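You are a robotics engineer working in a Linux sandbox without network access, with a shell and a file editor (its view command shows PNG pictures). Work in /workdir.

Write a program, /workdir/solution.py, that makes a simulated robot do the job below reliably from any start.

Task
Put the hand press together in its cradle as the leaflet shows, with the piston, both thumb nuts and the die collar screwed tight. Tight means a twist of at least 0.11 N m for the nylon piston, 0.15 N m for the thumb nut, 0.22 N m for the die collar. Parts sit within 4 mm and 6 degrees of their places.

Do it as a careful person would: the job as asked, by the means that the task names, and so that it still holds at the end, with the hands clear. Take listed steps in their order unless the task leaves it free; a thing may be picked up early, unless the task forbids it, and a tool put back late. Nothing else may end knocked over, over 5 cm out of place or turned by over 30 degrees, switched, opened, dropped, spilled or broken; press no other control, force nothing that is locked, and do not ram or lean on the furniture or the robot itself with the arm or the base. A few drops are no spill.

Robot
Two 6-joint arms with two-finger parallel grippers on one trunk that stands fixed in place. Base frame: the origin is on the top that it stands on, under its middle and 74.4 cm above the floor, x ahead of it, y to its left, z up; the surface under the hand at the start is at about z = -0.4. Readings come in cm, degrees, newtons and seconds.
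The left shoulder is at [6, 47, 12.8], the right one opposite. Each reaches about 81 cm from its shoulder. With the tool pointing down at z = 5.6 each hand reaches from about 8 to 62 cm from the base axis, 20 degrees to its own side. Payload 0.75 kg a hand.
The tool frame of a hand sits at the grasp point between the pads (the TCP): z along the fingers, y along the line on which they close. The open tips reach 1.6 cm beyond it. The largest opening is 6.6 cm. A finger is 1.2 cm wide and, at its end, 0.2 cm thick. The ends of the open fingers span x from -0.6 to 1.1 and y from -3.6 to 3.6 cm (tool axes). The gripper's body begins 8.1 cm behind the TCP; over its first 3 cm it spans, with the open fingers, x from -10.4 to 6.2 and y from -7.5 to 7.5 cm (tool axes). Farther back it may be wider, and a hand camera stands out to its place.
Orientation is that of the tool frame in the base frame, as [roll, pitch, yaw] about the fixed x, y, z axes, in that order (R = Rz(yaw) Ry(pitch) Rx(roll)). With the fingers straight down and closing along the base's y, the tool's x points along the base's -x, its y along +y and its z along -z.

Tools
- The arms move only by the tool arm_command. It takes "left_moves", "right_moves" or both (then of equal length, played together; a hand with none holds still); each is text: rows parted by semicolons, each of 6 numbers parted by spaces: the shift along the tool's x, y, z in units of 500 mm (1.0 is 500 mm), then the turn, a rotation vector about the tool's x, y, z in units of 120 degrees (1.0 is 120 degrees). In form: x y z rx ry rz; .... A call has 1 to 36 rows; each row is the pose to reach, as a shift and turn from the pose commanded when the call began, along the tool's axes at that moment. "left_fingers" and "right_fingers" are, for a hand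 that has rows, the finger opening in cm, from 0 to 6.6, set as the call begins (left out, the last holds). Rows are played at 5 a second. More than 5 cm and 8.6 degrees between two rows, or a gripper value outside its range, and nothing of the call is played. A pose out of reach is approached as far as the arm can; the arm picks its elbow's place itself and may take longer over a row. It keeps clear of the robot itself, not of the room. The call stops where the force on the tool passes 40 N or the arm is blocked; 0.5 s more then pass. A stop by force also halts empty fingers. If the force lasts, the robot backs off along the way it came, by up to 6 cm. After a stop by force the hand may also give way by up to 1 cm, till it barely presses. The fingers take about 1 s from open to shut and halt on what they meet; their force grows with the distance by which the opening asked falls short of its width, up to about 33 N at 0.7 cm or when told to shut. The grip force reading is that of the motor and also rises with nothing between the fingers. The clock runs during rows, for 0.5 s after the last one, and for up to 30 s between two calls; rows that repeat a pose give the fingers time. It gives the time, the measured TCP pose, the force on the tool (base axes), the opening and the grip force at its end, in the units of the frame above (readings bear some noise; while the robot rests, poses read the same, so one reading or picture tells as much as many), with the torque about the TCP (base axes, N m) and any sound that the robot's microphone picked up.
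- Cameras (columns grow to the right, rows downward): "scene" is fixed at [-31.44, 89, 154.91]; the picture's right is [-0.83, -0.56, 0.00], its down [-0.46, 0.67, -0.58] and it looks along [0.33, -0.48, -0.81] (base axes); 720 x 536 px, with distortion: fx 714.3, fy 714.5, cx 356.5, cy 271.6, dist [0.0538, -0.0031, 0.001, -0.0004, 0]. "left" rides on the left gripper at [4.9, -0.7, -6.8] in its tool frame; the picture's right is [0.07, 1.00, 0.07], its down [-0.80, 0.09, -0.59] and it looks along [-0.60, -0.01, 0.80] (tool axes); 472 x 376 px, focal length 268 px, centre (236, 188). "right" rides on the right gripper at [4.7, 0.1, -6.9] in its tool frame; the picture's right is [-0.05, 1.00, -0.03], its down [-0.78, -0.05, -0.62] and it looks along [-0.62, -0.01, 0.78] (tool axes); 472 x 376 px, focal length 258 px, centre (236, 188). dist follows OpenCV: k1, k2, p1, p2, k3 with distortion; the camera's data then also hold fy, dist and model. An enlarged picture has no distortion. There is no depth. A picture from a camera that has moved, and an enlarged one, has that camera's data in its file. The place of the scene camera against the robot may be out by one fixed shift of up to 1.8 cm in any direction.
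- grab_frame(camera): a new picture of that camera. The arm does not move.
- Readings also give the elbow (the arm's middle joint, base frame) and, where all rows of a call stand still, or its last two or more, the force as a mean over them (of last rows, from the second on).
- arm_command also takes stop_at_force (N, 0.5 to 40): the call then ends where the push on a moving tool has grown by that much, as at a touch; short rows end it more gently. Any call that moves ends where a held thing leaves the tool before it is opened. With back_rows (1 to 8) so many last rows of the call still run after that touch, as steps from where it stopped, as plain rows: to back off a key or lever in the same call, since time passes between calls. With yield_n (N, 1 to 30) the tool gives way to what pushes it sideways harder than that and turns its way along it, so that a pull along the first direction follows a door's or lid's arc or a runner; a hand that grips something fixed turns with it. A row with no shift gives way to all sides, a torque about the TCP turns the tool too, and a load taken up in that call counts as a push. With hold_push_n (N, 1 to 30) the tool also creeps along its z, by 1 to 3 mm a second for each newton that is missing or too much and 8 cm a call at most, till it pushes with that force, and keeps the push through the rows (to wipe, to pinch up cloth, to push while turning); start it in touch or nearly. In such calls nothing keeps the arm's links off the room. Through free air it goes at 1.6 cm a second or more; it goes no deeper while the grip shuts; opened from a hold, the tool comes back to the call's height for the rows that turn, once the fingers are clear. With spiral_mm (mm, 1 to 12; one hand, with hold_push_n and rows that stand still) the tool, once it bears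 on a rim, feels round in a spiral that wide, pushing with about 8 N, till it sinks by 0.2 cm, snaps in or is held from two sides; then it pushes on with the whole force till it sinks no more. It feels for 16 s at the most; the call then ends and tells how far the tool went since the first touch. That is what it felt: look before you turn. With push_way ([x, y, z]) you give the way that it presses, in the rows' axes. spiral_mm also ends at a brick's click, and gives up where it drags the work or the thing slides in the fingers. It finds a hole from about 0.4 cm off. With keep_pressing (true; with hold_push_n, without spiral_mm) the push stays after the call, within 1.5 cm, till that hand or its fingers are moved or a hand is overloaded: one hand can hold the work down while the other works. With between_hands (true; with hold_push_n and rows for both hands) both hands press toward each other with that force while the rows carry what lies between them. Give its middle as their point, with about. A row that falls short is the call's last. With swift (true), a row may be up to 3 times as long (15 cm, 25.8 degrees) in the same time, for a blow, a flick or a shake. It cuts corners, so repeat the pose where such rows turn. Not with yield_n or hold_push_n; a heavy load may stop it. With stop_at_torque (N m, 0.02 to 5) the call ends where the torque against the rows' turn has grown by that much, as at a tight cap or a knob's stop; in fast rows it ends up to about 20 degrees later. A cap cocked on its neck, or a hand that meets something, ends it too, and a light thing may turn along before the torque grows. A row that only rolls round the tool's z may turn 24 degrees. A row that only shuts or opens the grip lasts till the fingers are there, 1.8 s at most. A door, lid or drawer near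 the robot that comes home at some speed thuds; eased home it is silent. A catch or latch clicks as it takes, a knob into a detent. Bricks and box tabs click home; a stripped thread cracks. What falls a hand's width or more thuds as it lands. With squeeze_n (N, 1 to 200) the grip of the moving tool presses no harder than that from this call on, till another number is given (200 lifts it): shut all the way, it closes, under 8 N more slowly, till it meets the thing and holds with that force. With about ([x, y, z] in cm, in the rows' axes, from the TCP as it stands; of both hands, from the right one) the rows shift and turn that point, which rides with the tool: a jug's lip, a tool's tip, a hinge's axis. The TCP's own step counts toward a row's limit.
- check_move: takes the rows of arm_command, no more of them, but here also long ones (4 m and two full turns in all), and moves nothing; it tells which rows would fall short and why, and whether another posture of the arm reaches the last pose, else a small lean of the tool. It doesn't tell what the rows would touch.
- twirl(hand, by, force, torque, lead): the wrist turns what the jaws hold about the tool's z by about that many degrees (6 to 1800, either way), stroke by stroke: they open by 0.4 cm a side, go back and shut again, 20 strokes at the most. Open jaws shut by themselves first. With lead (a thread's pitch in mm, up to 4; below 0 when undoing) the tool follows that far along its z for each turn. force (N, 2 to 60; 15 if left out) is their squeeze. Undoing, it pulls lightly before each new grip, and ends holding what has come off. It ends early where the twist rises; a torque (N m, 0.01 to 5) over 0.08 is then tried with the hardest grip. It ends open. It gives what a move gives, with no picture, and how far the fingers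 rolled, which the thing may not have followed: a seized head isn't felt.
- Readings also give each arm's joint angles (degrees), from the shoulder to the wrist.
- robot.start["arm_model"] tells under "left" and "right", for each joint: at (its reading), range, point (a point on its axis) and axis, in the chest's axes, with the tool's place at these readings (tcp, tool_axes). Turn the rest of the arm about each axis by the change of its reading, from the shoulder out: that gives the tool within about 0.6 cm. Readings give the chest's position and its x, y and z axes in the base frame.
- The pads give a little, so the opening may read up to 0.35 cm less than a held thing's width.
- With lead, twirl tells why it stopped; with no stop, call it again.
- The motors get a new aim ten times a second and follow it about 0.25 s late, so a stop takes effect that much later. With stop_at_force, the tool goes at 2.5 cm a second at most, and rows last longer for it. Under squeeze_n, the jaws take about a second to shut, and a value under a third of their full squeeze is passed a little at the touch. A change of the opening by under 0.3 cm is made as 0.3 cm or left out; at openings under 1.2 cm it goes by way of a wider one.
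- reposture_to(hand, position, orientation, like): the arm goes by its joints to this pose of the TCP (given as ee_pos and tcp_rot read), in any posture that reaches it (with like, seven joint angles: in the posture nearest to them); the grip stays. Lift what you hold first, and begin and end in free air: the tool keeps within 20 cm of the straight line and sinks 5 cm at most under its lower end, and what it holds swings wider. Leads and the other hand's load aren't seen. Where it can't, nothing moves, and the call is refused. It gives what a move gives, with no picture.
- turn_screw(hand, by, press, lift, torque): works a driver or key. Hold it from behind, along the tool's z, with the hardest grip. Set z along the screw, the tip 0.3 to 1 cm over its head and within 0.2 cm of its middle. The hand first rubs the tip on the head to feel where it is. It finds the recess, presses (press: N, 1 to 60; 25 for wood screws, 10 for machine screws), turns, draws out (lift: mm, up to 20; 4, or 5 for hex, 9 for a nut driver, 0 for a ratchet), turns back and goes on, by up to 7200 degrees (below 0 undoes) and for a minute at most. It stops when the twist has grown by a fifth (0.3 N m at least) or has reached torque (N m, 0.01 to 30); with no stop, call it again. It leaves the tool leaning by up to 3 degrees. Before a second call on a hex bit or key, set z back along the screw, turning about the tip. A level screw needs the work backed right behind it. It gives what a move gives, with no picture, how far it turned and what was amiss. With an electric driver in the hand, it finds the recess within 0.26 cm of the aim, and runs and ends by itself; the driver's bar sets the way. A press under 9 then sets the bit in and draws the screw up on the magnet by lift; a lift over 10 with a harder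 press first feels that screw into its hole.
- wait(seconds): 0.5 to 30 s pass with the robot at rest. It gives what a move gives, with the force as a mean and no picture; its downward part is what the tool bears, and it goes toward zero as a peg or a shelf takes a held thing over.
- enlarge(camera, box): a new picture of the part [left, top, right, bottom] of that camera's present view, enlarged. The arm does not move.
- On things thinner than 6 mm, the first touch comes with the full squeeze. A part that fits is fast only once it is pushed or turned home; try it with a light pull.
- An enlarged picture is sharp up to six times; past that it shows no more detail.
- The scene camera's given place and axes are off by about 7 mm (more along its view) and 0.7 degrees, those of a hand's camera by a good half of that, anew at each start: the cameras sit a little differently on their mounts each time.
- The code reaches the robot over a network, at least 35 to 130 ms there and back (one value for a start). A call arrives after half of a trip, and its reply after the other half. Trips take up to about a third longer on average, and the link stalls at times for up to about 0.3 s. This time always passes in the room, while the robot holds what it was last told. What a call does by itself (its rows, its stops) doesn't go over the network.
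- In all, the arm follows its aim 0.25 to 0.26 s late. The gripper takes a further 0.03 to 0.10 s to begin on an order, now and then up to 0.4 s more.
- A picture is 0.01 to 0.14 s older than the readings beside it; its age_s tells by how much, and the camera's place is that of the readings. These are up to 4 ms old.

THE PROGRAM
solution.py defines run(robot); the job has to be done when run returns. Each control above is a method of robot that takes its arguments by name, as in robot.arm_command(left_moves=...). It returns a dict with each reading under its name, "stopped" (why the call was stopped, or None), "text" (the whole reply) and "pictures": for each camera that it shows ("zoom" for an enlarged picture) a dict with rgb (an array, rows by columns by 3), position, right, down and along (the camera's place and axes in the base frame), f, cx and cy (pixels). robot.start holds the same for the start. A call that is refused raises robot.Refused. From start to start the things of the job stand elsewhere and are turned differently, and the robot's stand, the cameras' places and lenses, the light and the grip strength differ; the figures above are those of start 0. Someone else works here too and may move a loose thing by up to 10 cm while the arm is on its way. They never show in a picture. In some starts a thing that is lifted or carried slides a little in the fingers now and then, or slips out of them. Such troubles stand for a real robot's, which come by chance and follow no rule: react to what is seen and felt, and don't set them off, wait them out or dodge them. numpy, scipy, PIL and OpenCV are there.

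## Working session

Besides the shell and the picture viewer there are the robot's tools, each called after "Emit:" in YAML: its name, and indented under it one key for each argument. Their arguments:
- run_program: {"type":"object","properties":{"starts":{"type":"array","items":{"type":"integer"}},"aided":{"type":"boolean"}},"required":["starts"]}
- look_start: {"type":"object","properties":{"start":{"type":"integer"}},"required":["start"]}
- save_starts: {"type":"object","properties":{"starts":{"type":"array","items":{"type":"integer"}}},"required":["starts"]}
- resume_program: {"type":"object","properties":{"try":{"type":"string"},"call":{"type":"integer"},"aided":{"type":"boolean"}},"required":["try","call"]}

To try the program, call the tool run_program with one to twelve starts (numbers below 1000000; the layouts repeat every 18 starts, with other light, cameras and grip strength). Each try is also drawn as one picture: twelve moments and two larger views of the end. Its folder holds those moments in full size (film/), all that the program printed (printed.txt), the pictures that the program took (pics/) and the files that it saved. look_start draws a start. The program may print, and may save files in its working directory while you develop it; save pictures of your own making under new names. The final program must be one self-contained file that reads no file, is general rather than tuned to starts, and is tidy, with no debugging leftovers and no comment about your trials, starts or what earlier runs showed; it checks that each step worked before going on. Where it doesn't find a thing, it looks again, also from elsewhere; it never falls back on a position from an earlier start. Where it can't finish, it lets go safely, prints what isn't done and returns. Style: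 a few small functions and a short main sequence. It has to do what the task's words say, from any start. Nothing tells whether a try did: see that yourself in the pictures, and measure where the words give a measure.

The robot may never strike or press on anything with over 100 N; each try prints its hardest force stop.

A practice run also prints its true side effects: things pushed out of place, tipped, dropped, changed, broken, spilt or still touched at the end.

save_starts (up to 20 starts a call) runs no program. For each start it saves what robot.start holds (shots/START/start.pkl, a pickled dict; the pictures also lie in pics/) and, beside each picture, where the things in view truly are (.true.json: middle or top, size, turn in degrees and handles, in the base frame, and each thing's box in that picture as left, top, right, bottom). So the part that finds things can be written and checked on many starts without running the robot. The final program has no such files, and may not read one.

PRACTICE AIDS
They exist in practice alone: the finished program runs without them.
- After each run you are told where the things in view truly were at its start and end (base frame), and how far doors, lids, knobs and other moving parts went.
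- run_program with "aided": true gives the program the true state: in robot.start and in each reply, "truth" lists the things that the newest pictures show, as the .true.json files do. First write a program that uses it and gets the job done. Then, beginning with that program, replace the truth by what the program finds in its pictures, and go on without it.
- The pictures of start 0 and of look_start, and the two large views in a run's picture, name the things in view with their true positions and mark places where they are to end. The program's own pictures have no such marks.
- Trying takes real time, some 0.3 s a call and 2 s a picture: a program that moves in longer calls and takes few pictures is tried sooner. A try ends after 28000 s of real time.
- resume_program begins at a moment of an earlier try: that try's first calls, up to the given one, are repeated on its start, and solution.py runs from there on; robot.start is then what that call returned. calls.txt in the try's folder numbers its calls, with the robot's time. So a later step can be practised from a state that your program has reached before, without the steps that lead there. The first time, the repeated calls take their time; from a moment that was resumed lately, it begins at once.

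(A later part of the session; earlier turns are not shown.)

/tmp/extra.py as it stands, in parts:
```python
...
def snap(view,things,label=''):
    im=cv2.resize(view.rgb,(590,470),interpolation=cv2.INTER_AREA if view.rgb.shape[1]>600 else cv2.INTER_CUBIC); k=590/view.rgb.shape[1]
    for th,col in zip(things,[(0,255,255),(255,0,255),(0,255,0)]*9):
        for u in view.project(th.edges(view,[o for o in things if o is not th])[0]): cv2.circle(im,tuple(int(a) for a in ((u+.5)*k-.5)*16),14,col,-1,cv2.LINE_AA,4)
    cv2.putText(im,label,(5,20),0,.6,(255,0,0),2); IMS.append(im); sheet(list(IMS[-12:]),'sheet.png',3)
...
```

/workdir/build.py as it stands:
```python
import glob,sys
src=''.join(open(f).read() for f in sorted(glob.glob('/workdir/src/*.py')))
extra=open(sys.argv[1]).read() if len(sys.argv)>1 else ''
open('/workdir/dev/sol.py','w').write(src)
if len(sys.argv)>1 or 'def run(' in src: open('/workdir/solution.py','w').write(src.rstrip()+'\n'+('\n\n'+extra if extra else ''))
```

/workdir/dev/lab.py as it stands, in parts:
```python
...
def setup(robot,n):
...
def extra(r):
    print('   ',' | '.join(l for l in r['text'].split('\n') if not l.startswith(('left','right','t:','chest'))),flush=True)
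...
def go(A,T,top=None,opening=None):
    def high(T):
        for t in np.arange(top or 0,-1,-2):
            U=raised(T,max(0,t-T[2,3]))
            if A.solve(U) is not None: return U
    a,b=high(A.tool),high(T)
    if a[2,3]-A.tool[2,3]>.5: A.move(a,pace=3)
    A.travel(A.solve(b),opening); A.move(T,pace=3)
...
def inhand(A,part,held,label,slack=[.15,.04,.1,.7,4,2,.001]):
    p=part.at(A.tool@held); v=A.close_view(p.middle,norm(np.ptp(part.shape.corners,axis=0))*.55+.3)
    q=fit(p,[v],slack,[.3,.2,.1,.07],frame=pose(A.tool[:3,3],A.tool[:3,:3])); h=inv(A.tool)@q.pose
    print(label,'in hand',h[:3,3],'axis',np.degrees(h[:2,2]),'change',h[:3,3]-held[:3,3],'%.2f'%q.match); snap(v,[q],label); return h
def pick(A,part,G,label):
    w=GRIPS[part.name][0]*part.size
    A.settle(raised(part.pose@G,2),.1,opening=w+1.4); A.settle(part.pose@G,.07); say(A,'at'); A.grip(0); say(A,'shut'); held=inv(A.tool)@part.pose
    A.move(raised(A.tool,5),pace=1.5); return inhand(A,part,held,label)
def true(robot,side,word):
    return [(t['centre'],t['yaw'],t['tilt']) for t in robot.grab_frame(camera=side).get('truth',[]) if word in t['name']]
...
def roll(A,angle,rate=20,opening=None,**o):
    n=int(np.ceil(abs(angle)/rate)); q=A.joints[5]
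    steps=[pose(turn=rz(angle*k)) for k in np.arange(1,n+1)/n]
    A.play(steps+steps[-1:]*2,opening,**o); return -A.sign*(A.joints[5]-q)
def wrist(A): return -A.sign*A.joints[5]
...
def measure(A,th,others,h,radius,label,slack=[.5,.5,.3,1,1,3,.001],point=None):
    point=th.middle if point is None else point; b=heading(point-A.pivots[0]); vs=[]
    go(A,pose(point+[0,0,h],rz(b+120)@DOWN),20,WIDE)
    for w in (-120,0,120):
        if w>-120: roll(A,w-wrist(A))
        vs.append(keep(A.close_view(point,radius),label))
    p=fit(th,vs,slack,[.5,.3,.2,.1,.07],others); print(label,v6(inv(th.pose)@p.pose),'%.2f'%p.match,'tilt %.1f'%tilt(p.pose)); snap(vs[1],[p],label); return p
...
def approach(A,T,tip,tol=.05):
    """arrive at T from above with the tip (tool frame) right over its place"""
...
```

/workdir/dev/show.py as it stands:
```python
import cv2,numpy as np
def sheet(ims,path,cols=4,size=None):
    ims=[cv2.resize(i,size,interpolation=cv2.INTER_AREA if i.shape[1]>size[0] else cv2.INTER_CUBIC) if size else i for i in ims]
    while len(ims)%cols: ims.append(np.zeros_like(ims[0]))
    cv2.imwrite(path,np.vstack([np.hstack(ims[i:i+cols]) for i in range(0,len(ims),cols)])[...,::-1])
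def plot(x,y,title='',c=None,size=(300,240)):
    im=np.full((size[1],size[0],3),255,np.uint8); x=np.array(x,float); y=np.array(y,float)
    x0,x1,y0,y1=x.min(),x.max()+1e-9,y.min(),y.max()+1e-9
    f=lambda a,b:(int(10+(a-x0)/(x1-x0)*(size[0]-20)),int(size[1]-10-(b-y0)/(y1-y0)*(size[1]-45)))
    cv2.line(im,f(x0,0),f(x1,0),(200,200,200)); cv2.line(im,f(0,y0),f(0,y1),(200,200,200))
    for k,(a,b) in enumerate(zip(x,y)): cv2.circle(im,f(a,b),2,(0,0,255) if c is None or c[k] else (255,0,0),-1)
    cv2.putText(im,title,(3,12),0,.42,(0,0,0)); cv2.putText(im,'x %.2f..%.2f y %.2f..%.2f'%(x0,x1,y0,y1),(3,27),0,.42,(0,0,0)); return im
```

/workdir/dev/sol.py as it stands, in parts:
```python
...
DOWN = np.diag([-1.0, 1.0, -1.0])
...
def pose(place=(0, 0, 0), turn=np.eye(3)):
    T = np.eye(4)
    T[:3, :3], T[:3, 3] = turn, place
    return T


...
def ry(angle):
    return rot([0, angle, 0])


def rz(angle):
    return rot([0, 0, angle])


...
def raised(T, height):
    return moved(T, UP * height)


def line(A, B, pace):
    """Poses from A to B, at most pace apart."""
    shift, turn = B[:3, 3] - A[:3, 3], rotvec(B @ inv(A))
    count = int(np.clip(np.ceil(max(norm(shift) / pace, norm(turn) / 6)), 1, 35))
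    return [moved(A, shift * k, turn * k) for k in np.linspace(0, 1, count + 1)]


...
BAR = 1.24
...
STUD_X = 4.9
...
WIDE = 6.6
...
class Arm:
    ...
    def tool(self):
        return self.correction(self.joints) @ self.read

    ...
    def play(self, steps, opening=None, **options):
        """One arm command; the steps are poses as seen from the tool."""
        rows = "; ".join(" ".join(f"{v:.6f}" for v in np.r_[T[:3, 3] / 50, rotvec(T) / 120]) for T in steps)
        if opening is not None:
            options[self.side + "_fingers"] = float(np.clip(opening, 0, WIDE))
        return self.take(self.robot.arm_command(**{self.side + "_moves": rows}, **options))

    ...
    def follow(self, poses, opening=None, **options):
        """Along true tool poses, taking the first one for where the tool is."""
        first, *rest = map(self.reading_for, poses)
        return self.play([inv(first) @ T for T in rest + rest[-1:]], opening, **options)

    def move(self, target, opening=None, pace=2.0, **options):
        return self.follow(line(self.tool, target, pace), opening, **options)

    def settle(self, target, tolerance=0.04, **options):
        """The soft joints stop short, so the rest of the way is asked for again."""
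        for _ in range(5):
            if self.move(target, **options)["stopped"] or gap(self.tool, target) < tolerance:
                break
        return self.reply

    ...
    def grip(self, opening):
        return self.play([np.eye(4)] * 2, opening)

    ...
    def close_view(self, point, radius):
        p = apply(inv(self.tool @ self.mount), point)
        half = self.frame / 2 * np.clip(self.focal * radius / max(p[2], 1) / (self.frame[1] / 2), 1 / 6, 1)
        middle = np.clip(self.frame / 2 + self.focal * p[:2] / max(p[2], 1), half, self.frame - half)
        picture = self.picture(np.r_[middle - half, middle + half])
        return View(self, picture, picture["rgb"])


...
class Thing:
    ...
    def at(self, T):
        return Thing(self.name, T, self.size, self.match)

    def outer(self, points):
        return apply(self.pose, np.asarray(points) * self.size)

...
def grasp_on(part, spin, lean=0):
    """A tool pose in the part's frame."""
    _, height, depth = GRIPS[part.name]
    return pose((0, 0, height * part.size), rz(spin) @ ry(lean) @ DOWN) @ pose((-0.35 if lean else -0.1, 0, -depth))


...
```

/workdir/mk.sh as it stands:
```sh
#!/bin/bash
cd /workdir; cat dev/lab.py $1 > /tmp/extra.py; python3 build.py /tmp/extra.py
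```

Emit:
resume_program:
  try: "022_start108"
  call: 393
  aided: true

```text
start 108: the program ran to its end; ended at 503 s after 50 calls; force stops 0; side effects: none; picture: runs/023_start108/film.png
truly, at the start (base frame, cm): pale press bar middle [28.2, 40.1, 3.0], turned 90.0 degrees; brass barrel middle [44.0, -22.4, 3.2], turned -86.0 degrees; dark press bar middle [37.1, 38.8, 2.3], turned -90.0 degrees; steel die middle [24.0, -32.3, 1.1], turned -36.0 degrees; nylon piston middle [38.6, -38.0, 1.7], turned 60.0 degrees; thumb nut middle [32.4, -30.2, 1.1], turned 130.0 degrees; thumb nut middle [26.9, -25.8, 1.1], turned -135.0 degrees; die collar middle [29.5, -43.7, 1.2], turned -104.0 degrees; press cradle middle [28.6, -1.7, 4.1], turned -90.0 degrees; ribbed bar board middle [32.0, 39.4, 0.7], turned -97.0 degrees; brass parts board middle [34.2, -33.4, 0.7], turned -80.0 degrees; hand press leaflet middle [62.0, -9.2, 12.9], turned -95.0 degrees
truly, at the end (base frame, cm): pale press bar middle [28.6, -1.8, 5.0], turned 90.0 degrees; brass barrel middle [28.6, -1.8, 9.5], turned -90.0 degrees; dark press bar middle [28.6, -1.8, 7.8], turned -90.0 degrees; steel die middle [24.0, -32.3, 1.1], turned -36.0 degrees; nylon piston middle [28.6, -1.8, 8.3], turned -106.0 degrees; thumb nut middle [32.4, -30.2, 1.1], turned 130.0 degrees; thumb nut middle [26.9, -25.8, 1.1], turned -135.0 degrees; die collar middle [29.5, -43.7, 1.2], turned -104.0 degrees; ribbed bar board middle [32.0, 39.4, 0.7], turned -97.0 degrees; brass parts board middle [34.2, -33.4, 0.7], turned -80.0 degrees; press cradle middle [28.6, -1.7, 4.1], turned -90.0 degrees; hand press leaflet middle [62.0, -9.2, 12.9], turned -95.0 degrees
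start [28.61 -2.07 13.48] [1.0, 1.1, 9.3] [([28.6, -1.6, 11.3], -89.0, 0)] [([28.6, -1.6, 9.5], -89.0, 0)] None
push [28.6  -2.05 12.8 ] [3.4, -6.9, 12.1] [([28.6, -1.6, 10.6], -89.0, 0)] [([28.6, -1.6, 9.5], -89.0, 0)] None
push [28.61 -2.06 12.4 ] [2.5, -4.1, 12.9] [([28.6, -1.7, 10.2], -89.0, 0)] [([28.6, -1.6, 9.5], -89.0, 0)] None
push [28.62 -2.05 11.97] [1.9, -3.3, 12.1] [([28.6, -1.7, 9.8], -89.0, 0)] [([28.6, -1.6, 9.5], -89.0, 0)] None
push [28.6  -2.06 11.58] [2.0, -3.5, 12.7] [([28.6, -1.7, 9.4], -89.0, 2)] [([28.6, -1.6, 9.5], -89.0, 0)] None
push [28.61 -2.12 11.21] [0.5, 0.0, 13.1] [([28.6, -1.7, 9.1], -89.0, 1)] [([28.6, -1.6, 9.5], -89.0, 0)] None
push [28.6  -2.09 10.73] [0.7, -1.5, 13.0] [([28.6, -1.7, 8.6], -89.0, 1)] [([28.6, -1.7, 9.5], -89.0, 0)] None
push [28.6  -2.1  10.12] [2.1, -3.1, 15.0] [([28.6, -1.7, 7.9], -90.0, 6)] [([28.6, -1.7, 9.5], -89.0, 0)] None
push [28.61 -2.12 10.12] [0.0, -0.5, 18.6] [([28.6, -1.7, 7.9], -90.0, 6)] [([28.6, -1.7, 9.5], -89.0, 0)] None
push [28.62 -2.14 10.12] [-0.3, 0.4, 20.7] [([28.6, -1.7, 7.9], -90.0, 6)] [([28.6, -1.7, 9.5], -89.0, 0)] None
push [28.61 -2.14 10.02] [-0.8, 0.9, 23.8] [([28.6, -1.8, 7.8], -90.0, 5)] [([28.6, -1.8, 9.4], -90.0, 0)] None
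push [28.61 -2.17  9.98] [-1.3, 4.3, 29.5] [([28.6, -1.8, 7.8], -90.0, 5)] [([28.6, -1.8, 9.4], -90.0, 0)] None
    
up [28.58 -2.14 15.13] [-4.8, 12.1, -4.4] [([28.6, -1.8, 7.8], -90.0, 4)] [([28.6, -1.8, 9.5], -90.0, 0)] None
```

View /workdir/runs/023_start108/sheet.png

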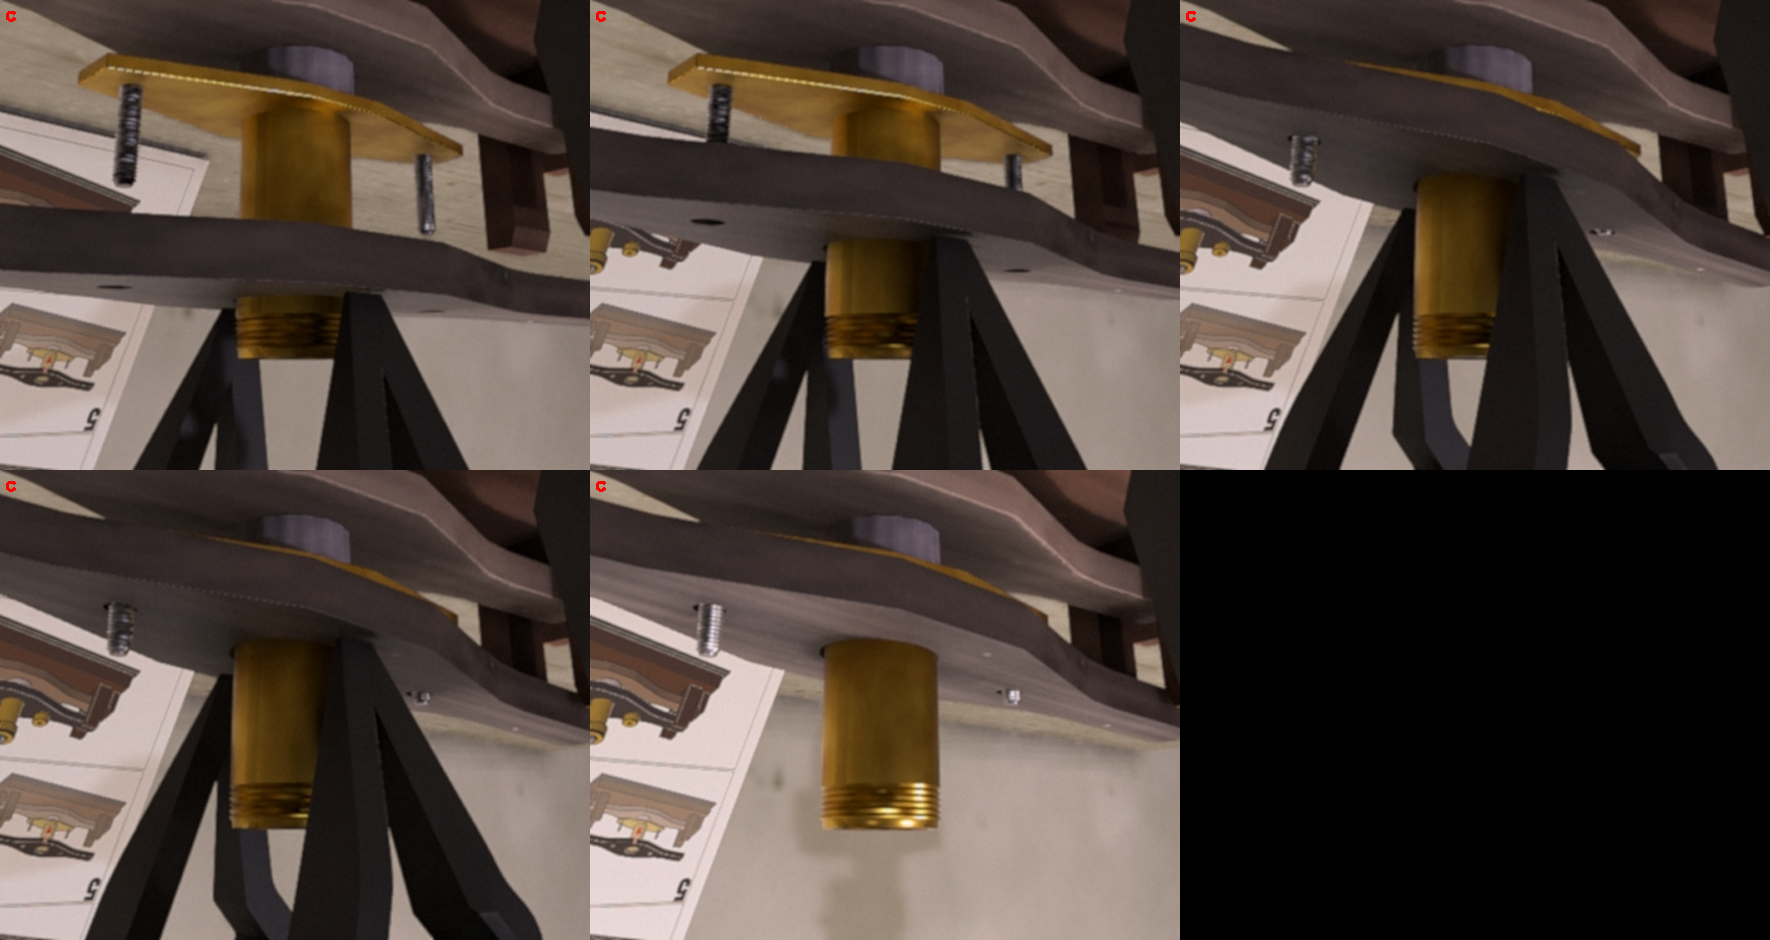

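```bash
cd /workdir; cat >> dev/lab.py <<'EOF'
def screw(A,axis,tipz,word,width,w0,w1,off=0.0):
    """axis: point; the fingers hold the part already"""
    robot=A.robot; s=A.side
    def tell(l): print('  %-8s'%l,A.tool[:3,3]-axis,A.reply[s+'_ft_force'],A.reply[s+'_torque'][2],A.opening,[t for t in true(robot,s,word) if t[0][2]>5],(A.reply['stopped'] or '')[:50])
    A.play([np.eye(4)]*3,0,squeeze_n=6)
    for stroke in range(14):
        a=roll(A,w1-wrist(A),15,stop_at_torque=.1); tell('%.0f'%a); stop=A.reply['stopped']
        A.grip(width+.8)
        if stop: break
        roll(A,w0-wrist(A)); A.play([np.eye(4)]*4,0)
    roll(A,w0-wrist(A)); A.play([np.eye(4)]*4,0,squeeze_n=200); tell('hard')
    for k in range(8):
        a=roll(A,6,3); tell('%.1f'%a)
    extra(A.reply); A.grip(width+.8); A.move(raised(A.tool,5)); tell('up')
EOF
cat > exp/e14.py <<'EOF'
def run(robot):
    arms,z,things=setup(robot,108); L,R=arms['left'],arms['right']
    th={t.name:t for t in things}; cr=th['cradle']; s=cr.size
    ba=th['barrel'].at(pose([28.56,-1.8,6.35],rz(90))); bar=th['dark bar'].at(ba.pose@pose([0,0,.33]))
    T=ba.pose@pose([0,0,.33+BAR+1.58],rz(-90)@DOWN)@pose([-.35,0,0])
    go(R,raised(T,6),18,WIDE); R.settle(raised(T,5.5),.1); R.follow(line(R.tool,raised(T,1),.3))
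    for k in range(8):
        R.follow(line(R.tool,raised(R.tool,-.6),.15)); print(R.tool[:3,3]-T[:3,3],R.reply['right_ft_force'],true(robot,'right','dark'))
        if R.reply['right_ft_force'][2]>30: break
    R.move(raised(R.tool,9))
    bar=measure(R,bar,[ba],10,7,'bar'); ba=measure(R,ba,[bar],8,6.5,'barrel')
    pickle.dump((ba.pose,bar.pose),open('state.pkl','wb'))
    nut=[t for t in things if t.name=='nut'][0]
    nut=measure(R,nut.at(pose(nut.pose[:3,3])),[],5,2,'nut'); nut=nut.at(pose(nut.pose[:3,3])); G=grasp_on(nut,30)
    go(R,raised(nut.pose@G,4),5); held=pick(R,nut,G,'nut')
    goal=pose(ba.outer([-STUD_X,0,.33+BAR]),rz(-30)); go(R,raised(goal@inv(held),6),18); held=inhand(R,nut,held,'over')
    approach(R,raised(goal@inv(held),1.3),held[:3,3])
    for k in range(5):
        R.follow(line(R.tool,raised(R.tool,-.4),.2)); print((R.tool@held)[:3,3]-goal[:3,3],R.reply['right_ft_force'],true(robot,'right','nut'))
        if R.reply['right_ft_force'][2]>9: break
    w=wrist(R); print(w); screw(R,goal[:3,3],0,'nut',2.14,w,min(w+180,150))
EOF
./mk.sh exp/e14.py; tail -1 runs/023_start108/calls.txt
```

```text
443 503.0 s arm_command
```

Emit:
resume_program:
  try: "023_start108"
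  call: 443
  aided: true

```text
start 108: the program ran to its end; ended at 646 s after 107 calls; force stops 0; side effects: none; picture: runs/024_start108/film.png
truly, at the start (base frame, cm): pale press bar middle [28.2, 40.1, 3.0], turned 90.0 degrees; brass barrel middle [44.0, -22.4, 3.2], turned -86.0 degrees; dark press bar middle [37.1, 38.8, 2.3], turned -90.0 degrees; steel die middle [24.0, -32.3, 1.1], turned -36.0 degrees; nylon piston middle [38.6, -38.0, 1.7], turned 60.0 degrees; thumb nut middle [32.4, -30.2, 1.1], turned 130.0 degrees; thumb nut middle [26.9, -25.8, 1.1], turned -135.0 degrees; die collar middle [29.5, -43.7, 1.2], turned -104.0 degrees; press cradle middle [28.6, -1.7, 4.1], turned -90.0 degrees; ribbed bar board middle [32.0, 39.4, 0.7], turned -97.0 degrees; brass parts board middle [34.2, -33.4, 0.7], turned -80.0 degrees; hand press leaflet middle [62.0, -9.2, 12.9], turned -95.0 degrees
truly, at the end (base frame, cm): pale press bar middle [28.4, -1.5, 5.0], turned 90.0 degrees; brass barrel middle [28.4, -1.5, 9.5], turned -91.0 degrees; dark press bar middle [28.4, -1.5, 7.6], turned -90.0 degrees; steel die middle [24.0, -32.3, 1.1], turned -36.0 degrees; nylon piston middle [28.4, -1.5, 8.3], turned -106.0 degrees; thumb nut middle [28.3, -6.4, 9.2], turned 75.0 degrees; thumb nut middle [26.9, -25.8, 1.1], turned -135.0 degrees; die collar middle [29.5, -43.7, 1.2], turned -104.0 degrees; press cradle middle [28.4, -1.6, 4.1], turned -90.0 degrees; ribbed bar board middle [32.0, 39.4, 0.7], turned -97.0 degrees; brass parts board middle [34.2, -33.4, 0.7], turned -80.0 degrees; hand press leaflet middle [62.0, -9.2, 12.9], turned -95.0 degrees
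.6, -1.8, 7.8], -90.0, 4)]
[0.18 0.11 0.53] [0.4, 2.5, 11.3] [([28.6, -1.8, 7.8], -90.0, 4)]
[0.17 0.19 0.36] [0.8, 2.1, 15.1] [([28.6, -1.7, 7.7], -90.0, 3)]
[0.17 0.2  0.3 ] [-0.3, -1.2, 19.6] [([28.6, -1.7, 7.6], -90.0, 3)]
[0.16 0.23 0.3 ] [0.0, -1.9, 26.1] [([28.6, -1.7, 7.6], -90.0, 3)]
[0.16 0.26 0.27] [-1.4, -2.3, 33.6] [([28.6, -1.6, 7.6], -90.0, 4)]
bar [ 0.15  0.    0.26 -0.71 -2.12  0.23] 0.66 tilt 2.2
barrel [ 0.1   0.   -0.03 -0.33  0.22  0.08] 0.66 tilt 0.4
nut [-0.02 -0.05  0.01  0.58  0.09  0.07] 0.43 tilt 0.6
at         t596 [ 32.18 -30.26   2.13] F [-1.5 -0.9 -0.4] M [ 0.12 -0.11 -0.07] open 3.5 
shut       t597 [ 32.18 -30.26   2.13] F [-0.9  0.1  0.3] M [-0.03  0.11 -0.03] open 1.95 
nut in hand [-0.28 -0.07  1.82] axis [0.59 0.38] change [-0.16 -0.09  0.12] 0.46
over in hand [-0.25 -0.09  1.84] axis [-2.55  0.4 ] change [ 0.03 -0.02  0.02] 0.54
   approach [-0.02  0.03 -0.07] [ 0.02 -0.21 -0.07]
[-0.04 -0.    1.23] [0.1, 0.4, 3.1] [([28.5, -6.6, 10.0], 105.0, 3), ([26.9, -25.8, 1.1], -135.0, 0)]
[-0.03 -0.05  0.74] [-0.5, -1.1, 2.1] [([28.5, -6.6, 9.6], 106.0, 3), ([26.9, -25.8, 1.1], -135.0, 0)]
[-0.04 -0.07  0.5 ] [0.6, 0.3, 2.6] [([28.6, -6.6, 9.3], 110.0, 2), ([26.9, -25.8, 1.1], -135.0, 0)]
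[ 0.08 -0.04  0.43] [0.4, -1.2, 6.9] [([28.7, -6.6, 9.2], 110.0, 1), ([26.9, -25.8, 1.1], -135.0, 0)]
[ 0.17 -0.05  0.32] [-0.8, -1.8, 14.7] [([28.7, -6.6, 9.1], 110.0, 2), ([26.9, -25.8, 1.1], -135.0, 0)]
65.5
  24       [-0.36  0.22  1.82] [-1.6, -2.8, -0.5] -0.04 1.97 [([28.7, -6.5, 9.3], 95.0, 2)] stopped in row 3 (right hand): the torque grew by 
  hard     [-0.19  0.12  1.84] [-2.5, -3.9, 0.2] 0.05 2.04 [([28.5, -6.5, 9.2], 95.0, 0)] 
  5.7      [-0.19  0.09  1.84] [-3.1, -3.8, -0.2] 0.01 2.04 [([28.5, -6.5, 9.2], 89.0, 0)] 
  5.8      [-0.19  0.13  1.84] [0.8, 1.6, 0.0] 0.05 2.04 [([28.5, -6.5, 9.2], 83.0, 1)] 
  5.8      [-0.2   0.13  1.84] [-0.1, 0.3, -0.5] 0.04 2.04 [([28.5, -6.5, 9.2], 78.0, 1)] 
  6.0      [-0.21  0.14  1.84] [0.5, 0.6, 0.4] 0.07 2.04 [([28.5, -6.5, 9.2], 72.0, 1)] 
  4.5      [-0.22  0.16  1.84] [-0.2, -0.1, 3.4] 0.31 2.04 [([28.5, -6.5, 9.2], 68.0, 1)] 
  5.6      [-0.28  0.3   1.9 ] [-0.3, -1.6, 3.2] 0.41 1.95 [([28.6, -6.5, 9.3], 72.0, 3)] 
  1.6      [-0.29  0.32  1.92] [0.3, -1.6, 1.6] 1.17 1.92 [([28.6, -6.5, 9.4], 72.0, 3)] 
  3.8      [-0.42  0.44  1.97] [1.8, 0.0, 3.9] 1.48 1.89 [([28.5, -6.4, 9.4], 71.0, 4)] 
    
  up       [-0.3   0.1   5.69] [-0.1, 1.0, -4.1] 0.01 2.88 [([28.3, -6.4, 9.2], 75.0, 0)]
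```

```bash
cd /workdir; head -24 runs/024_start108/printed.txt
```

```text
[ 0.13 -0.04  1.71] [1.0, 2.5, 2.1] [([28.6, -1.8, 7.8], -90.0, 4)]
[0.13 0.03 1.26] [-0.3, -0.3, 1.9] [([28.6, -1.8, 7.8], -90.0, 4)]
[0.16 0.07 0.72] [0.5, 0.9, 2.2] [([28.6, -1.8, 7.8], -90.0, 4)]
[0.18 0.11 0.53] [0.4, 2.5, 11.3] [([28.6, -1.8, 7.8], -90.0, 4)]
[0.17 0.19 0.36] [0.8, 2.1, 15.1] [([28.6, -1.7, 7.7], -90.0, 3)]
[0.17 0.2  0.3 ] [-0.3, -1.2, 19.6] [([28.6, -1.7, 7.6], -90.0, 3)]
[0.16 0.23 0.3 ] [0.0, -1.9, 26.1] [([28.6, -1.7, 7.6], -90.0, 3)]
[0.16 0.26 0.27] [-1.4, -2.3, 33.6] [([28.6, -1.6, 7.6], -90.0, 4)]
bar [ 0.15  0.    0.26 -0.71 -2.12  0.23] 0.66 tilt 2.2
barrel [ 0.1   0.   -0.03 -0.33  0.22  0.08] 0.66 tilt 0.4
nut [-0.02 -0.05  0.01  0.58  0.09  0.07] 0.43 tilt 0.6
at         t596 [ 32.18 -30.26   2.13] F [-1.5 -0.9 -0.4] M [ 0.12 -0.11 -0.07] open 3.5 
shut       t597 [ 32.18 -30.26   2.13] F [-0.9  0.1  0.3] M [-0.03  0.11 -0.03] open 1.95 
nut in hand [-0.28 -0.07  1.82] axis [0.59 0.38] change [-0.16 -0.09  0.12] 0.46
over in hand [-0.25 -0.09  1.84] axis [-2.55  0.4 ] change [ 0.03 -0.02  0.02] 0.54
   approach [-0.02  0.03 -0.07] [ 0.02 -0.21 -0.07]
[-0.04 -0.    1.23] [0.1, 0.4, 3.1] [([28.5, -6.6, 10.0], 105.0, 3), ([26.9, -25.8, 1.1], -135.0, 0)]
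[-0.03 -0.05  0.74] [-0.5, -1.1, 2.1] [([28.5, -6.6, 9.6], 106.0, 3), ([26.9, -25.8, 1.1], -135.0, 0)]
[-0.04 -0.07  0.5 ] [0.6, 0.3, 2.6] [([28.6, -6.6, 9.3], 110.0, 2), ([26.9, -25.8, 1.1], -135.0, 0)]
[ 0.08 -0.04  0.43] [0.4, -1.2, 6.9] [([28.7, -6.6, 9.2], 110.0, 1), ([26.9, -25.8, 1.1], -135.0, 0)]
[ 0.17 -0.05  0.32] [-0.8, -1.8, 14.7] [([28.7, -6.6, 9.1], 110.0, 2), ([26.9, -25.8, 1.1], -135.0, 0)]
65.5
  24       [-0.36  0.22  1.82] [-1.6, -2.8, -0.5] -0.04 1.97 [([28.7, -6.5, 9.3], 95.0, 2)] stopped in row 3 (right hand): the torque grew by 
  hard     [-0.19  0.12  1.84] [-2.5, -3.9, 0.2] 0.05 2.04 [([28.5, -6.5, 9.2], 95.0, 0)] 
```

View /workdir/runs/024_start108/sheet.png

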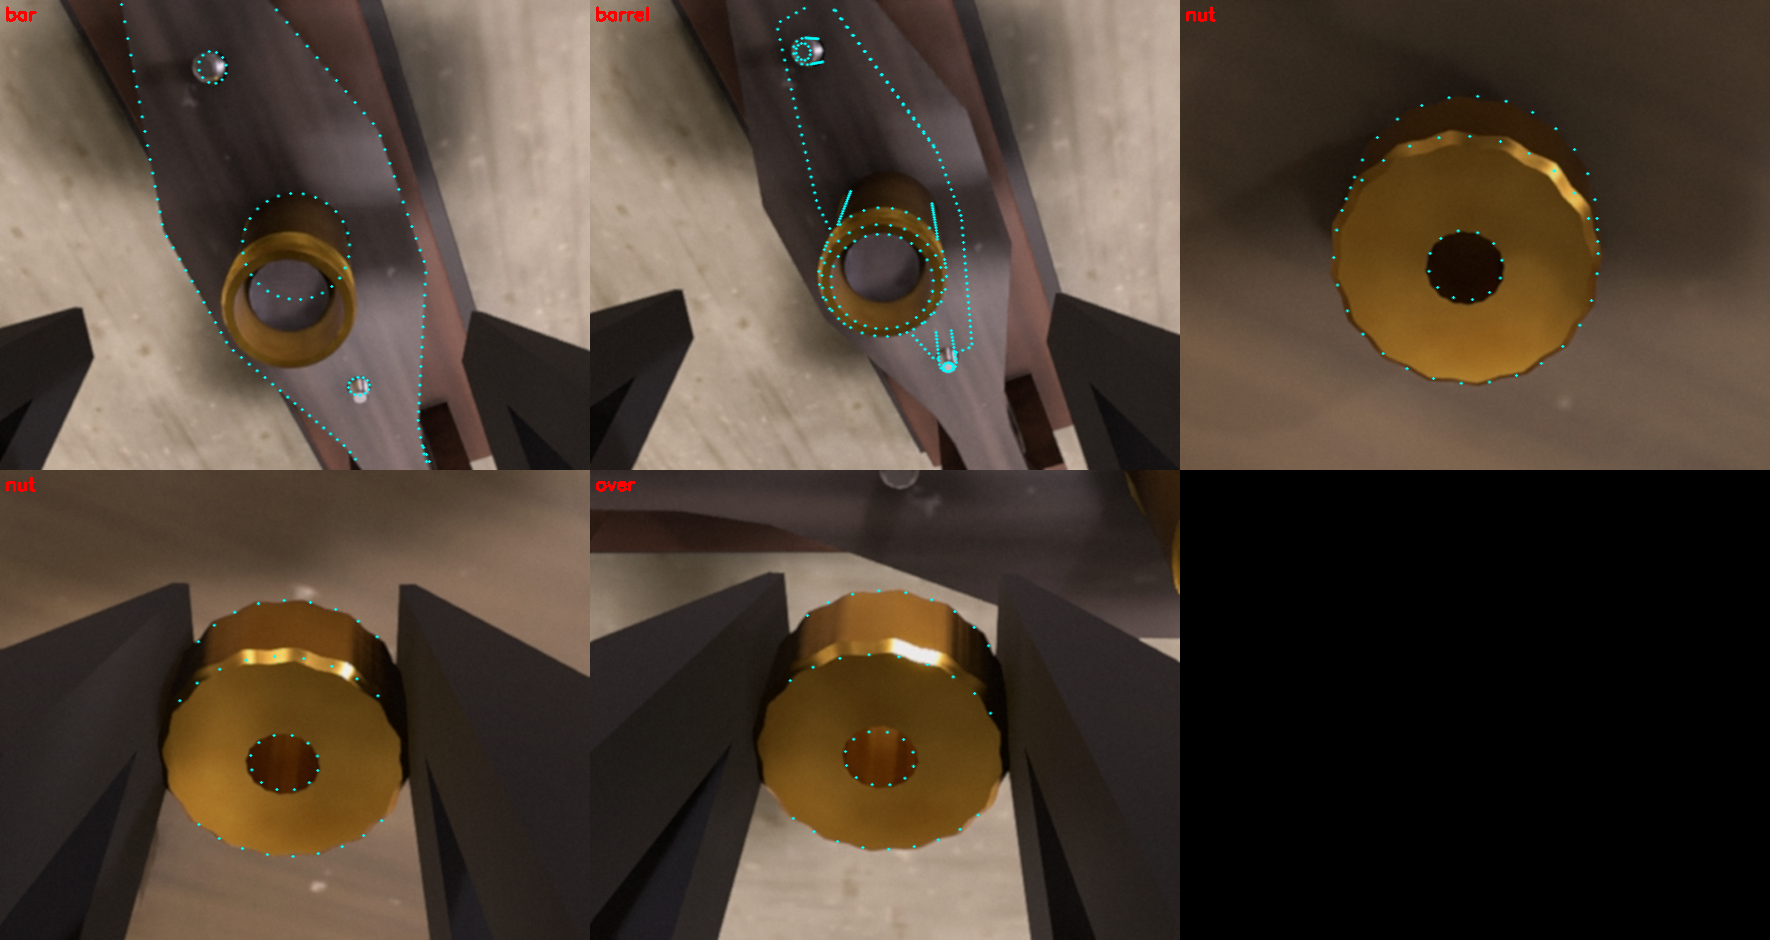

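```bash
cd /workdir; sed -n '444,490p' runs/024_start108/calls.txt | cut -d' ' -f1,4 | tr '\n' ';'
cat > exp/e15.py <<'EOF'
def run(robot):
    arms,z,things=setup(robot,108); L,R=arms['left'],arms['right']
    for y,yaws in ((-13.7,(90,-90,0)),(10.3,(90,-90,0))):
        p=np.array([28.6,y,8])
        for yaw in yaws:
            T=pose(p+[0,0,4],rz(yaw)@ry(10 if yaw*y>0 else -10)@DOWN)@pose([3 if yaw*y<=0 else 0,0,0])
            A=R if y<0 else L
            if A is L and R.tool[1,3]>-30: go(R,pose([24,-40,26],DOWN),24,WIDE)
            go(A,T,20); snap(A.close_view(p,3),[],'%g %g'%(y,yaw))
EOF
./mk.sh exp/e15.py
```

```text
444 arm_command;445 arm_command;446 arm_command;447 arm_command;448 arm_command;449 arm_command;450 arm_command;451 arm_command;452 arm_command;453 grab_frame;454 arm_command;455 grab_frame;456 arm_command;457 grab_frame;458 arm_command;459 grab_frame;460 arm_command;461 grab_frame;462 arm_command;463 grab_frame;464 arm_command;465 grab_frame;466 arm_command;467 grab_frame;468 arm_command;469 arm_command;470 arm_command;471 arm_command;472 arm_command;473 enlarge;474 arm_command;475 enlarge;476 arm_command;477 enlarge;478 arm_command;479 arm_command;480 arm_command;481 arm_command;482 enlarge;483 arm_command;484 enlarge;485 arm_command;486 enlarge;487 arm_command;488 arm_command;489 arm_command;490 arm_command;
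```

Emit:
resume_program:
  try: "024_start108"
  call: 474

```text
start 108: the program ran to its end; ended at 606 s after 29 calls; force stops 0; side effects: none; picture: runs/025_start108/film.png
truly, at the start (base frame, cm): pale press bar middle [28.2, 40.1, 3.0], turned 90.0 degrees; brass barrel middle [44.0, -22.4, 3.2], turned -86.0 degrees; dark press bar middle [37.1, 38.8, 2.3], turned -90.0 degrees; steel die middle [24.0, -32.3, 1.1], turned -36.0 degrees; nylon piston middle [38.6, -38.0, 1.7], turned 60.0 degrees; thumb nut middle [32.4, -30.2, 1.1], turned 130.0 degrees; thumb nut middle [26.9, -25.8, 1.1], turned -135.0 degrees; die collar middle [29.5, -43.7, 1.2], turned -104.0 degrees; press cradle middle [28.6, -1.7, 4.1], turned -90.0 degrees; ribbed bar board middle [32.0, 39.4, 0.7], turned -97.0 degrees; brass parts board middle [34.2, -33.4, 0.7], turned -80.0 degrees; hand press leaflet middle [62.0, -9.2, 12.9], turned -95.0 degrees
truly, at the end (base frame, cm): pale press bar middle [28.6, -1.7, 5.0], turned 90.0 degrees; brass barrel middle [28.6, -1.7, 9.5], turned -90.0 degrees; dark press bar middle [28.6, -1.7, 7.6], turned -90.0 degrees; steel die middle [24.0, -32.3, 1.1], turned -36.0 degrees; nylon piston middle [28.6, -1.7, 8.3], turned -106.0 degrees; thumb nut middle [32.4, -30.2, 1.1], turned 130.0 degrees; thumb nut middle [26.9, -25.8, 1.1], turned -135.0 degrees; die collar middle [29.5, -43.7, 1.2], turned -104.0 degrees; press cradle middle [28.6, -1.7, 4.1], turned -90.0 degrees; brass parts board middle [34.2, -33.4, 0.7], turned -80.0 degrees; ribbed bar board middle [32.0, 39.4, 0.7], turned -97.0 degrees; hand press leaflet middle [62.0, -9.2, 12.9], turned -95.0 degrees
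```

View /workdir/runs/025_start108/sheet.png

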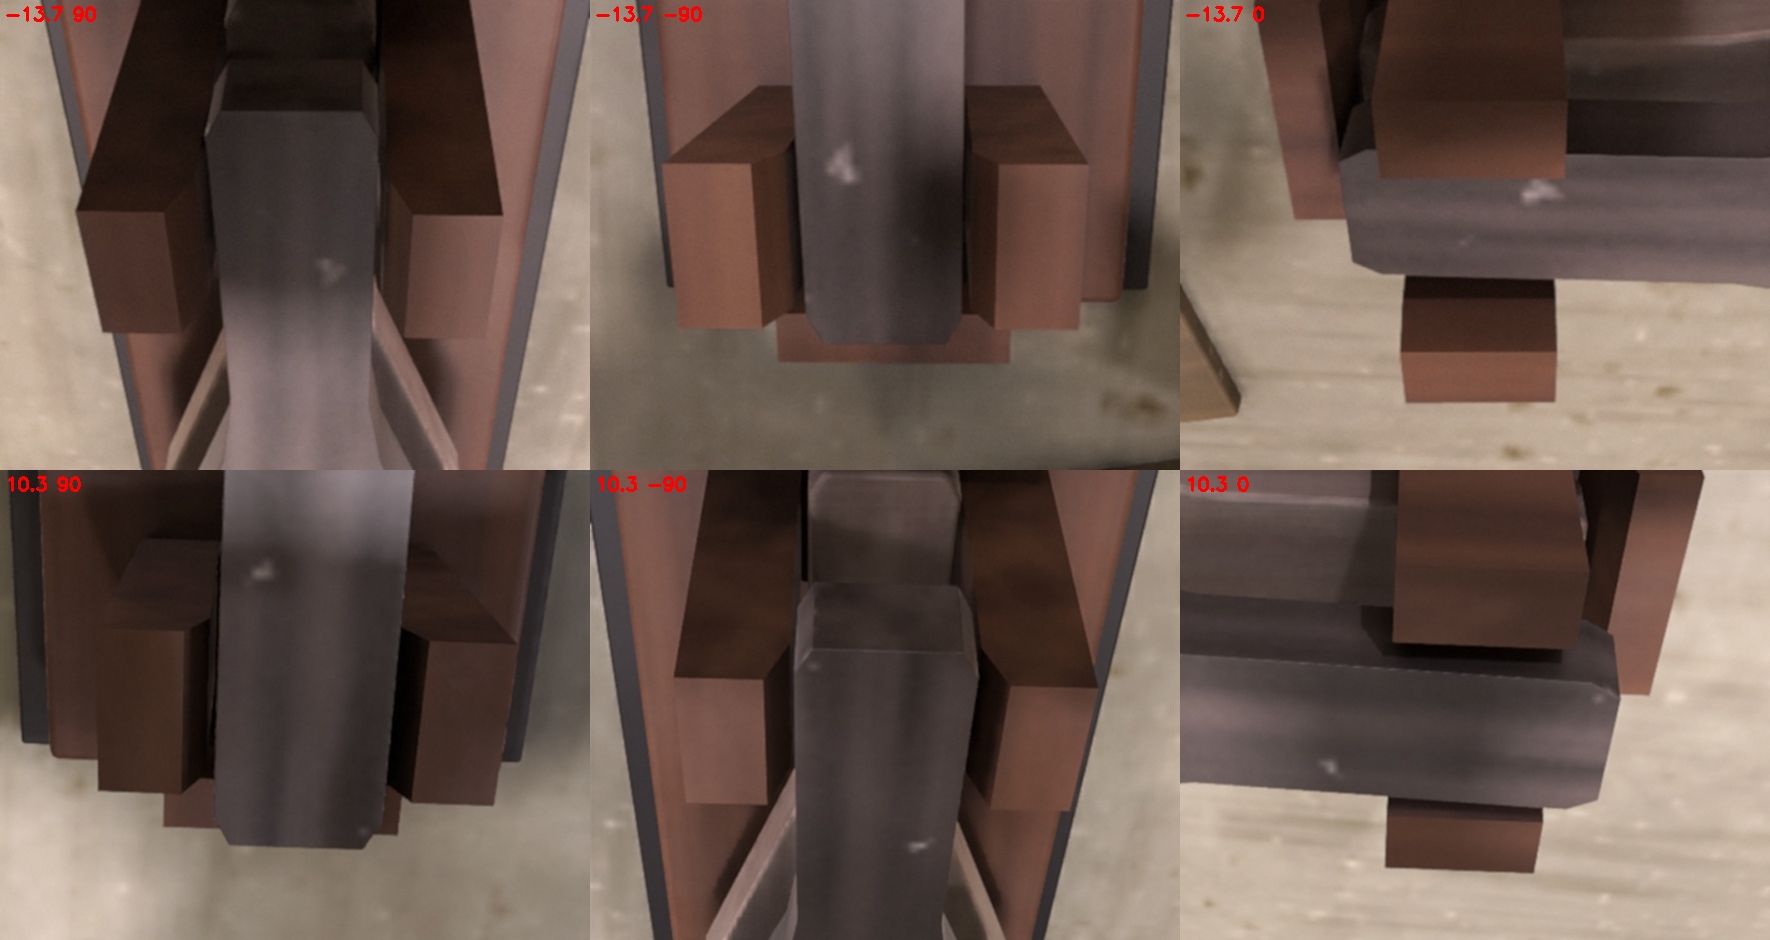

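```bash
cd /workdir; cat > exp/e16.py <<'EOF'
def run(robot):
    arms,z,things=setup(robot,108); L,R=arms['left'],arms['right']
    T=pose([28.6,6.5,7.92+1.58],rz(-90)@DOWN); go(L,raised(T,3),12,1.2); L.settle(raised(T,3),.1,opening=1.2); L.follow(line(L.tool,raised(T,1.3),.3))
    for k in range(9):
        L.follow(line(L.tool,raised(L.tool,-.4),.15)); print(L.tool[:3,3]-T[:3,3],L.reply['left_ft_force'],true(robot,'left','dark'),true(robot,'left','barrel'))
        if L.reply['left_ft_force'][2]>20: break
    L.move(raised(L.tool,5)); print(true(robot,'left','dark'),true(robot,'left','barrel'))
    print([t for t in robot.grab_frame(camera='scene')['truth'] if 'dark' in t['name'] or 'barrel' in t['name']])
EOF
./mk.sh exp/e16.py
```

```text
(no output)
```

Emit:
resume_program:
  try: "025_start108"
  call: 503
  aided: true

```text
start 108: the program ran to its end; ended at 632 s after 35 calls; force stops 0; side effects: none; picture: runs/026_start108/film.png
truly, at the start (base frame, cm): pale press bar middle [28.2, 40.1, 3.0], turned 90.0 degrees; brass barrel middle [44.0, -22.4, 3.2], turned -86.0 degrees; dark press bar middle [37.1, 38.8, 2.3], turned -90.0 degrees; steel die middle [24.0, -32.3, 1.1], turned -36.0 degrees; nylon piston middle [38.6, -38.0, 1.7], turned 60.0 degrees; thumb nut middle [32.4, -30.2, 1.1], turned 130.0 degrees; thumb nut middle [26.9, -25.8, 1.1], turned -135.0 degrees; die collar middle [29.5, -43.7, 1.2], turned -104.0 degrees; press cradle middle [28.6, -1.7, 4.1], turned -90.0 degrees; ribbed bar board middle [32.0, 39.4, 0.7], turned -97.0 degrees; brass parts board middle [34.2, -33.4, 0.7], turned -80.0 degrees; hand press leaflet middle [62.0, -9.2, 12.9], turned -95.0 degrees
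truly, at the end (base frame, cm): pale press bar middle [28.6, -1.8, 5.0], turned 90.0 degrees; brass barrel middle [28.6, -1.9, 9.5], turned -89.0 degrees; dark press bar middle [28.6, -1.9, 8.2], turned -90.0 degrees; steel die middle [24.0, -32.3, 1.1], turned -36.0 degrees; nylon piston middle [28.6, -1.8, 8.3], turned -106.0 degrees; thumb nut middle [32.4, -30.2, 1.1], turned 130.0 degrees; thumb nut middle [26.9, -25.8, 1.1], turned -135.0 degrees; die collar middle [29.5, -43.7, 1.2], turned -104.0 degrees; press cradle middle [28.6, -1.7, 4.1], turned -90.0 degrees; brass parts board middle [34.2, -33.4, 0.7], turned -80.0 degrees; ribbed bar board middle [32.0, 39.4, 0.7], turned -97.0 degrees; hand press leaflet middle [62.0, -9.2, 12.9], turned -95.0 degrees
[ 0.14 -0.22  1.32] [0.2, -0.2, 2.7] [([28.6, -1.7, 7.6], -90.0, 3)] [([28.6, -1.7, 9.5], -90.0, 0)]
[ 0.14 -0.25  0.94] [0.3, -0.7, 2.7] [([28.6, -1.7, 7.6], -90.0, 3)] [([28.6, -1.7, 9.5], -90.0, 0)]
[ 0.13 -0.22  0.52] [0.2, -0.8, 3.6] [([28.6, -1.7, 7.7], -90.0, 1)] [([28.6, -1.7, 9.5], -90.0, 1)]
[ 0.19 -0.25  0.28] [-1.0, -0.4, 6.0] [([28.6, -1.7, 7.9], -90.0, 2)] [([28.6, -1.7, 9.5], -90.0, 1)]
[ 0.18 -0.29 -0.03] [0.6, 0.2, 5.5] [([28.5, -1.7, 8.2], -90.0, 7)] [([28.6, -1.7, 9.5], -89.0, 2)]
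[ 0.21 -0.29 -0.16] [-1.8, 0.7, 10.1] [([28.6, -1.7, 8.3], -90.0, 9)] [([28.6, -1.7, 9.5], -89.0, 2)]
[ 0.2  -0.31 -0.31] [-0.6, 1.5, 14.9] [([28.6, -1.7, 8.3], -90.0, 10)] [([28.6, -1.7, 9.5], -89.0, 2)]
[ 0.22 -0.36 -0.37] [-2.3, 4.8, 16.6] [([28.6, -1.8, 8.3], -90.0, 10)] [([28.6, -1.7, 9.5], -89.0, 2)]
[ 0.22 -0.37 -0.51] [-1.0, 3.5, 22.1] [([28.6, -1.8, 8.3], -90.0, 11)] [([28.6, -1.8, 9.5], -89.0, 2)]
[([28.6, -1.9, 8.2], -90.0, 8)] [([28.6, -1.9, 9.5], -89.0, 0)]
[{'name': 'brass barrel', 'centre': [28.6, -1.9, 9.5], 'size': [11.9, 4.1, 6.2], 'yaw': -89.0, 'tilt': 0, 'foot_top_z': [6.3, 12.6]}, {'name': 'dark press bar', 'centre': [28.6, -1.9, 8.2], 'size': [27.4, 6.4, 1.2], 'yaw': -90.0, 'tilt': 8, 'foot_top_z': [5.7, 10.7]}]
```

```bash
cd /workdir; cat > exp/e17.py <<'EOF'
def run(robot):
    arms,z,things=setup(robot,108); L,R=arms['left'],arms['right']
    def tell(l):
        t=robot.grab_frame(camera='right')['truth']; print(l,L.tool[:3,3],L.reply['left_ft_force'],[(k['centre'],k['yaw'],k['tilt']) for k in t if 'dark' in k['name'] or 'barrel' in k['name']]); 
        if 'sound' in L.reply['text'] or 'hear' in L.reply['text']: extra(L.reply)
    L.move(raised(L.tool,5)); tell('up')
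    G=pose([8.6,0,1.0],ry(-10)@np.diag([1,-1,-1.]))@pose([-.35,0,0]); T=pose([28.65,-1.7,11.3-.62],rz(91))@G
    L.settle(raised(T,4),.1,opening=4); L.settle(T,.06); L.play([np.eye(4)]*4,0,squeeze_n=200); tell('shut')
    for d in (.5,.4,.4,.4,-.8,-.4,-.4,-.4,-.4,-.4,-.4,-.4):
        L.follow(line(L.tool,raised(L.tool,d),.15)); tell('%4.1f'%d)
EOF
./mk.sh exp/e17.py
```

```text
(no output)
```

Emit:
resume_program:
  try: "022_start108"
  call: 393
  aided: true

```text
start 108: the program ran to its end; ended at 494 s after 35 calls; force stops 0; side effects: hp dark bar is still touched; picture: runs/027_start108/film.png
truly, at the start (base frame, cm): pale press bar middle [28.2, 40.1, 3.0], turned 90.0 degrees; brass barrel middle [44.0, -22.4, 3.2], turned -86.0 degrees; dark press bar middle [37.1, 38.8, 2.3], turned -90.0 degrees; steel die middle [24.0, -32.3, 1.1], turned -36.0 degrees; nylon piston middle [38.6, -38.0, 1.7], turned 60.0 degrees; thumb nut middle [32.4, -30.2, 1.1], turned 130.0 degrees; thumb nut middle [26.9, -25.8, 1.1], turned -135.0 degrees; die collar middle [29.5, -43.7, 1.2], turned -104.0 degrees; press cradle middle [28.6, -1.7, 4.1], turned -90.0 degrees; ribbed bar board middle [32.0, 39.4, 0.7], turned -97.0 degrees; brass parts board middle [34.2, -33.4, 0.7], turned -80.0 degrees; hand press leaflet middle [62.0, -9.2, 12.9], turned -95.0 degrees
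truly, at the end (base frame, cm): pale press bar middle [28.6, -1.6, 5.0], turned 90.0 degrees; brass barrel middle [28.6, -1.6, 9.5], turned -90.0 degrees; dark press bar middle [28.6, -1.6, 11.3], turned -90.0 degrees; steel die middle [24.0, -32.3, 1.1], turned -36.0 degrees; nylon piston middle [28.6, -1.6, 8.3], turned -106.0 degrees; thumb nut middle [32.4, -30.2, 1.1], turned 130.0 degrees; thumb nut middle [26.9, -25.8, 1.1], turned -135.0 degrees; die collar middle [29.5, -43.7, 1.2], turned -104.0 degrees; press cradle middle [28.6, -1.7, 4.1], turned -90.0 degrees; brass parts board middle [34.2, -33.4, 0.7], turned -80.0 degrees; ribbed bar board middle [32.0, 39.4, 0.7], turned -97.0 degrees; hand press leaflet middle [62.0, -9.2, 12.9], turned -95.0 degrees
up [28.42 -1.88 17.6 ] [-5.6, 11.2, -4.1] [([28.6, -1.6, 9.5], -89.0, 0), ([28.6, -1.6, 11.3], -89.0, 0)]
shut [28.53  6.56 11.35] [-1.9, 1.7, -0.2] [([28.6, -1.6, 9.5], -89.0, 0), ([28.6, -1.6, 11.3], -89.0, 0)]
 0.5 [28.49  6.59 11.54] [-1.6, 1.7, -3.1] [([28.6, -1.5, 9.5], -89.0, 1), ([28.6, -1.6, 11.3], -89.0, 1)]
 0.4 [28.46  6.65 11.73] [-0.5, 0.9, -5.0] [([28.6, -1.5, 9.5], -89.0, 1), ([28.6, -1.6, 11.3], -89.0, 2)]
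 0.4 [28.47  6.65 12.02] [-1.7, 0.8, -4.8] [([28.6, -1.5, 9.5], -89.0, 2), ([28.6, -1.6, 11.4], -89.0, 4)]
 0.4 [28.47  6.64 12.24] [0.2, -1.3, -5.9] [([28.6, -1.5, 9.5], -89.0, 2), ([28.6, -1.6, 11.4], -89.0, 6)]
-0.8 [28.56  6.53 12.23] [1.6, -4.2, 0.4] [([28.6, -1.6, 9.5], -89.0, 2), ([28.6, -1.7, 11.4], -89.0, 6)]
-0.4 [28.57  6.54 11.87] [3.1, -6.4, 2.8] [([28.6, -1.7, 9.5], -89.0, 0), ([28.6, -1.7, 11.3], -89.0, 4)]
-0.4 [28.61  6.5  11.63] [3.3, -6.1, 3.2] [([28.6, -1.7, 9.5], -89.0, 0), ([28.6, -1.7, 11.3], -89.0, 2)]
-0.4 [28.59  6.49 11.43] [1.2, -1.8, 4.5] [([28.6, -1.7, 9.5], -89.0, 0), ([28.6, -1.7, 11.3], -89.0, 1)]
-0.4 [28.59  6.51 10.96] [1.5, -5.2, 2.5] [([28.6, -1.7, 9.5], -89.0, 1), ([28.6, -1.7, 11.3], -89.0, 3)]
-0.4 [28.6   6.53 10.73] [1.9, -4.4, 3.4] [([28.6, -1.7, 9.5], -89.0, 1), ([28.6, -1.6, 11.3], -89.0, 4)]
-0.4 [28.6   6.5  10.59] [-0.2, 0.7, 2.3] [([28.6, -1.7, 9.5], -89.0, 1), ([28.6, -1.6, 11.3], -89.0, 5)]
-0.4 [28.63  6.46 10.29] [0.5, -0.8, 5.5] [([28.6, -1.6, 9.5], -90.0, 1), ([28.6, -1.6, 11.3], -90.0, 7)]
```

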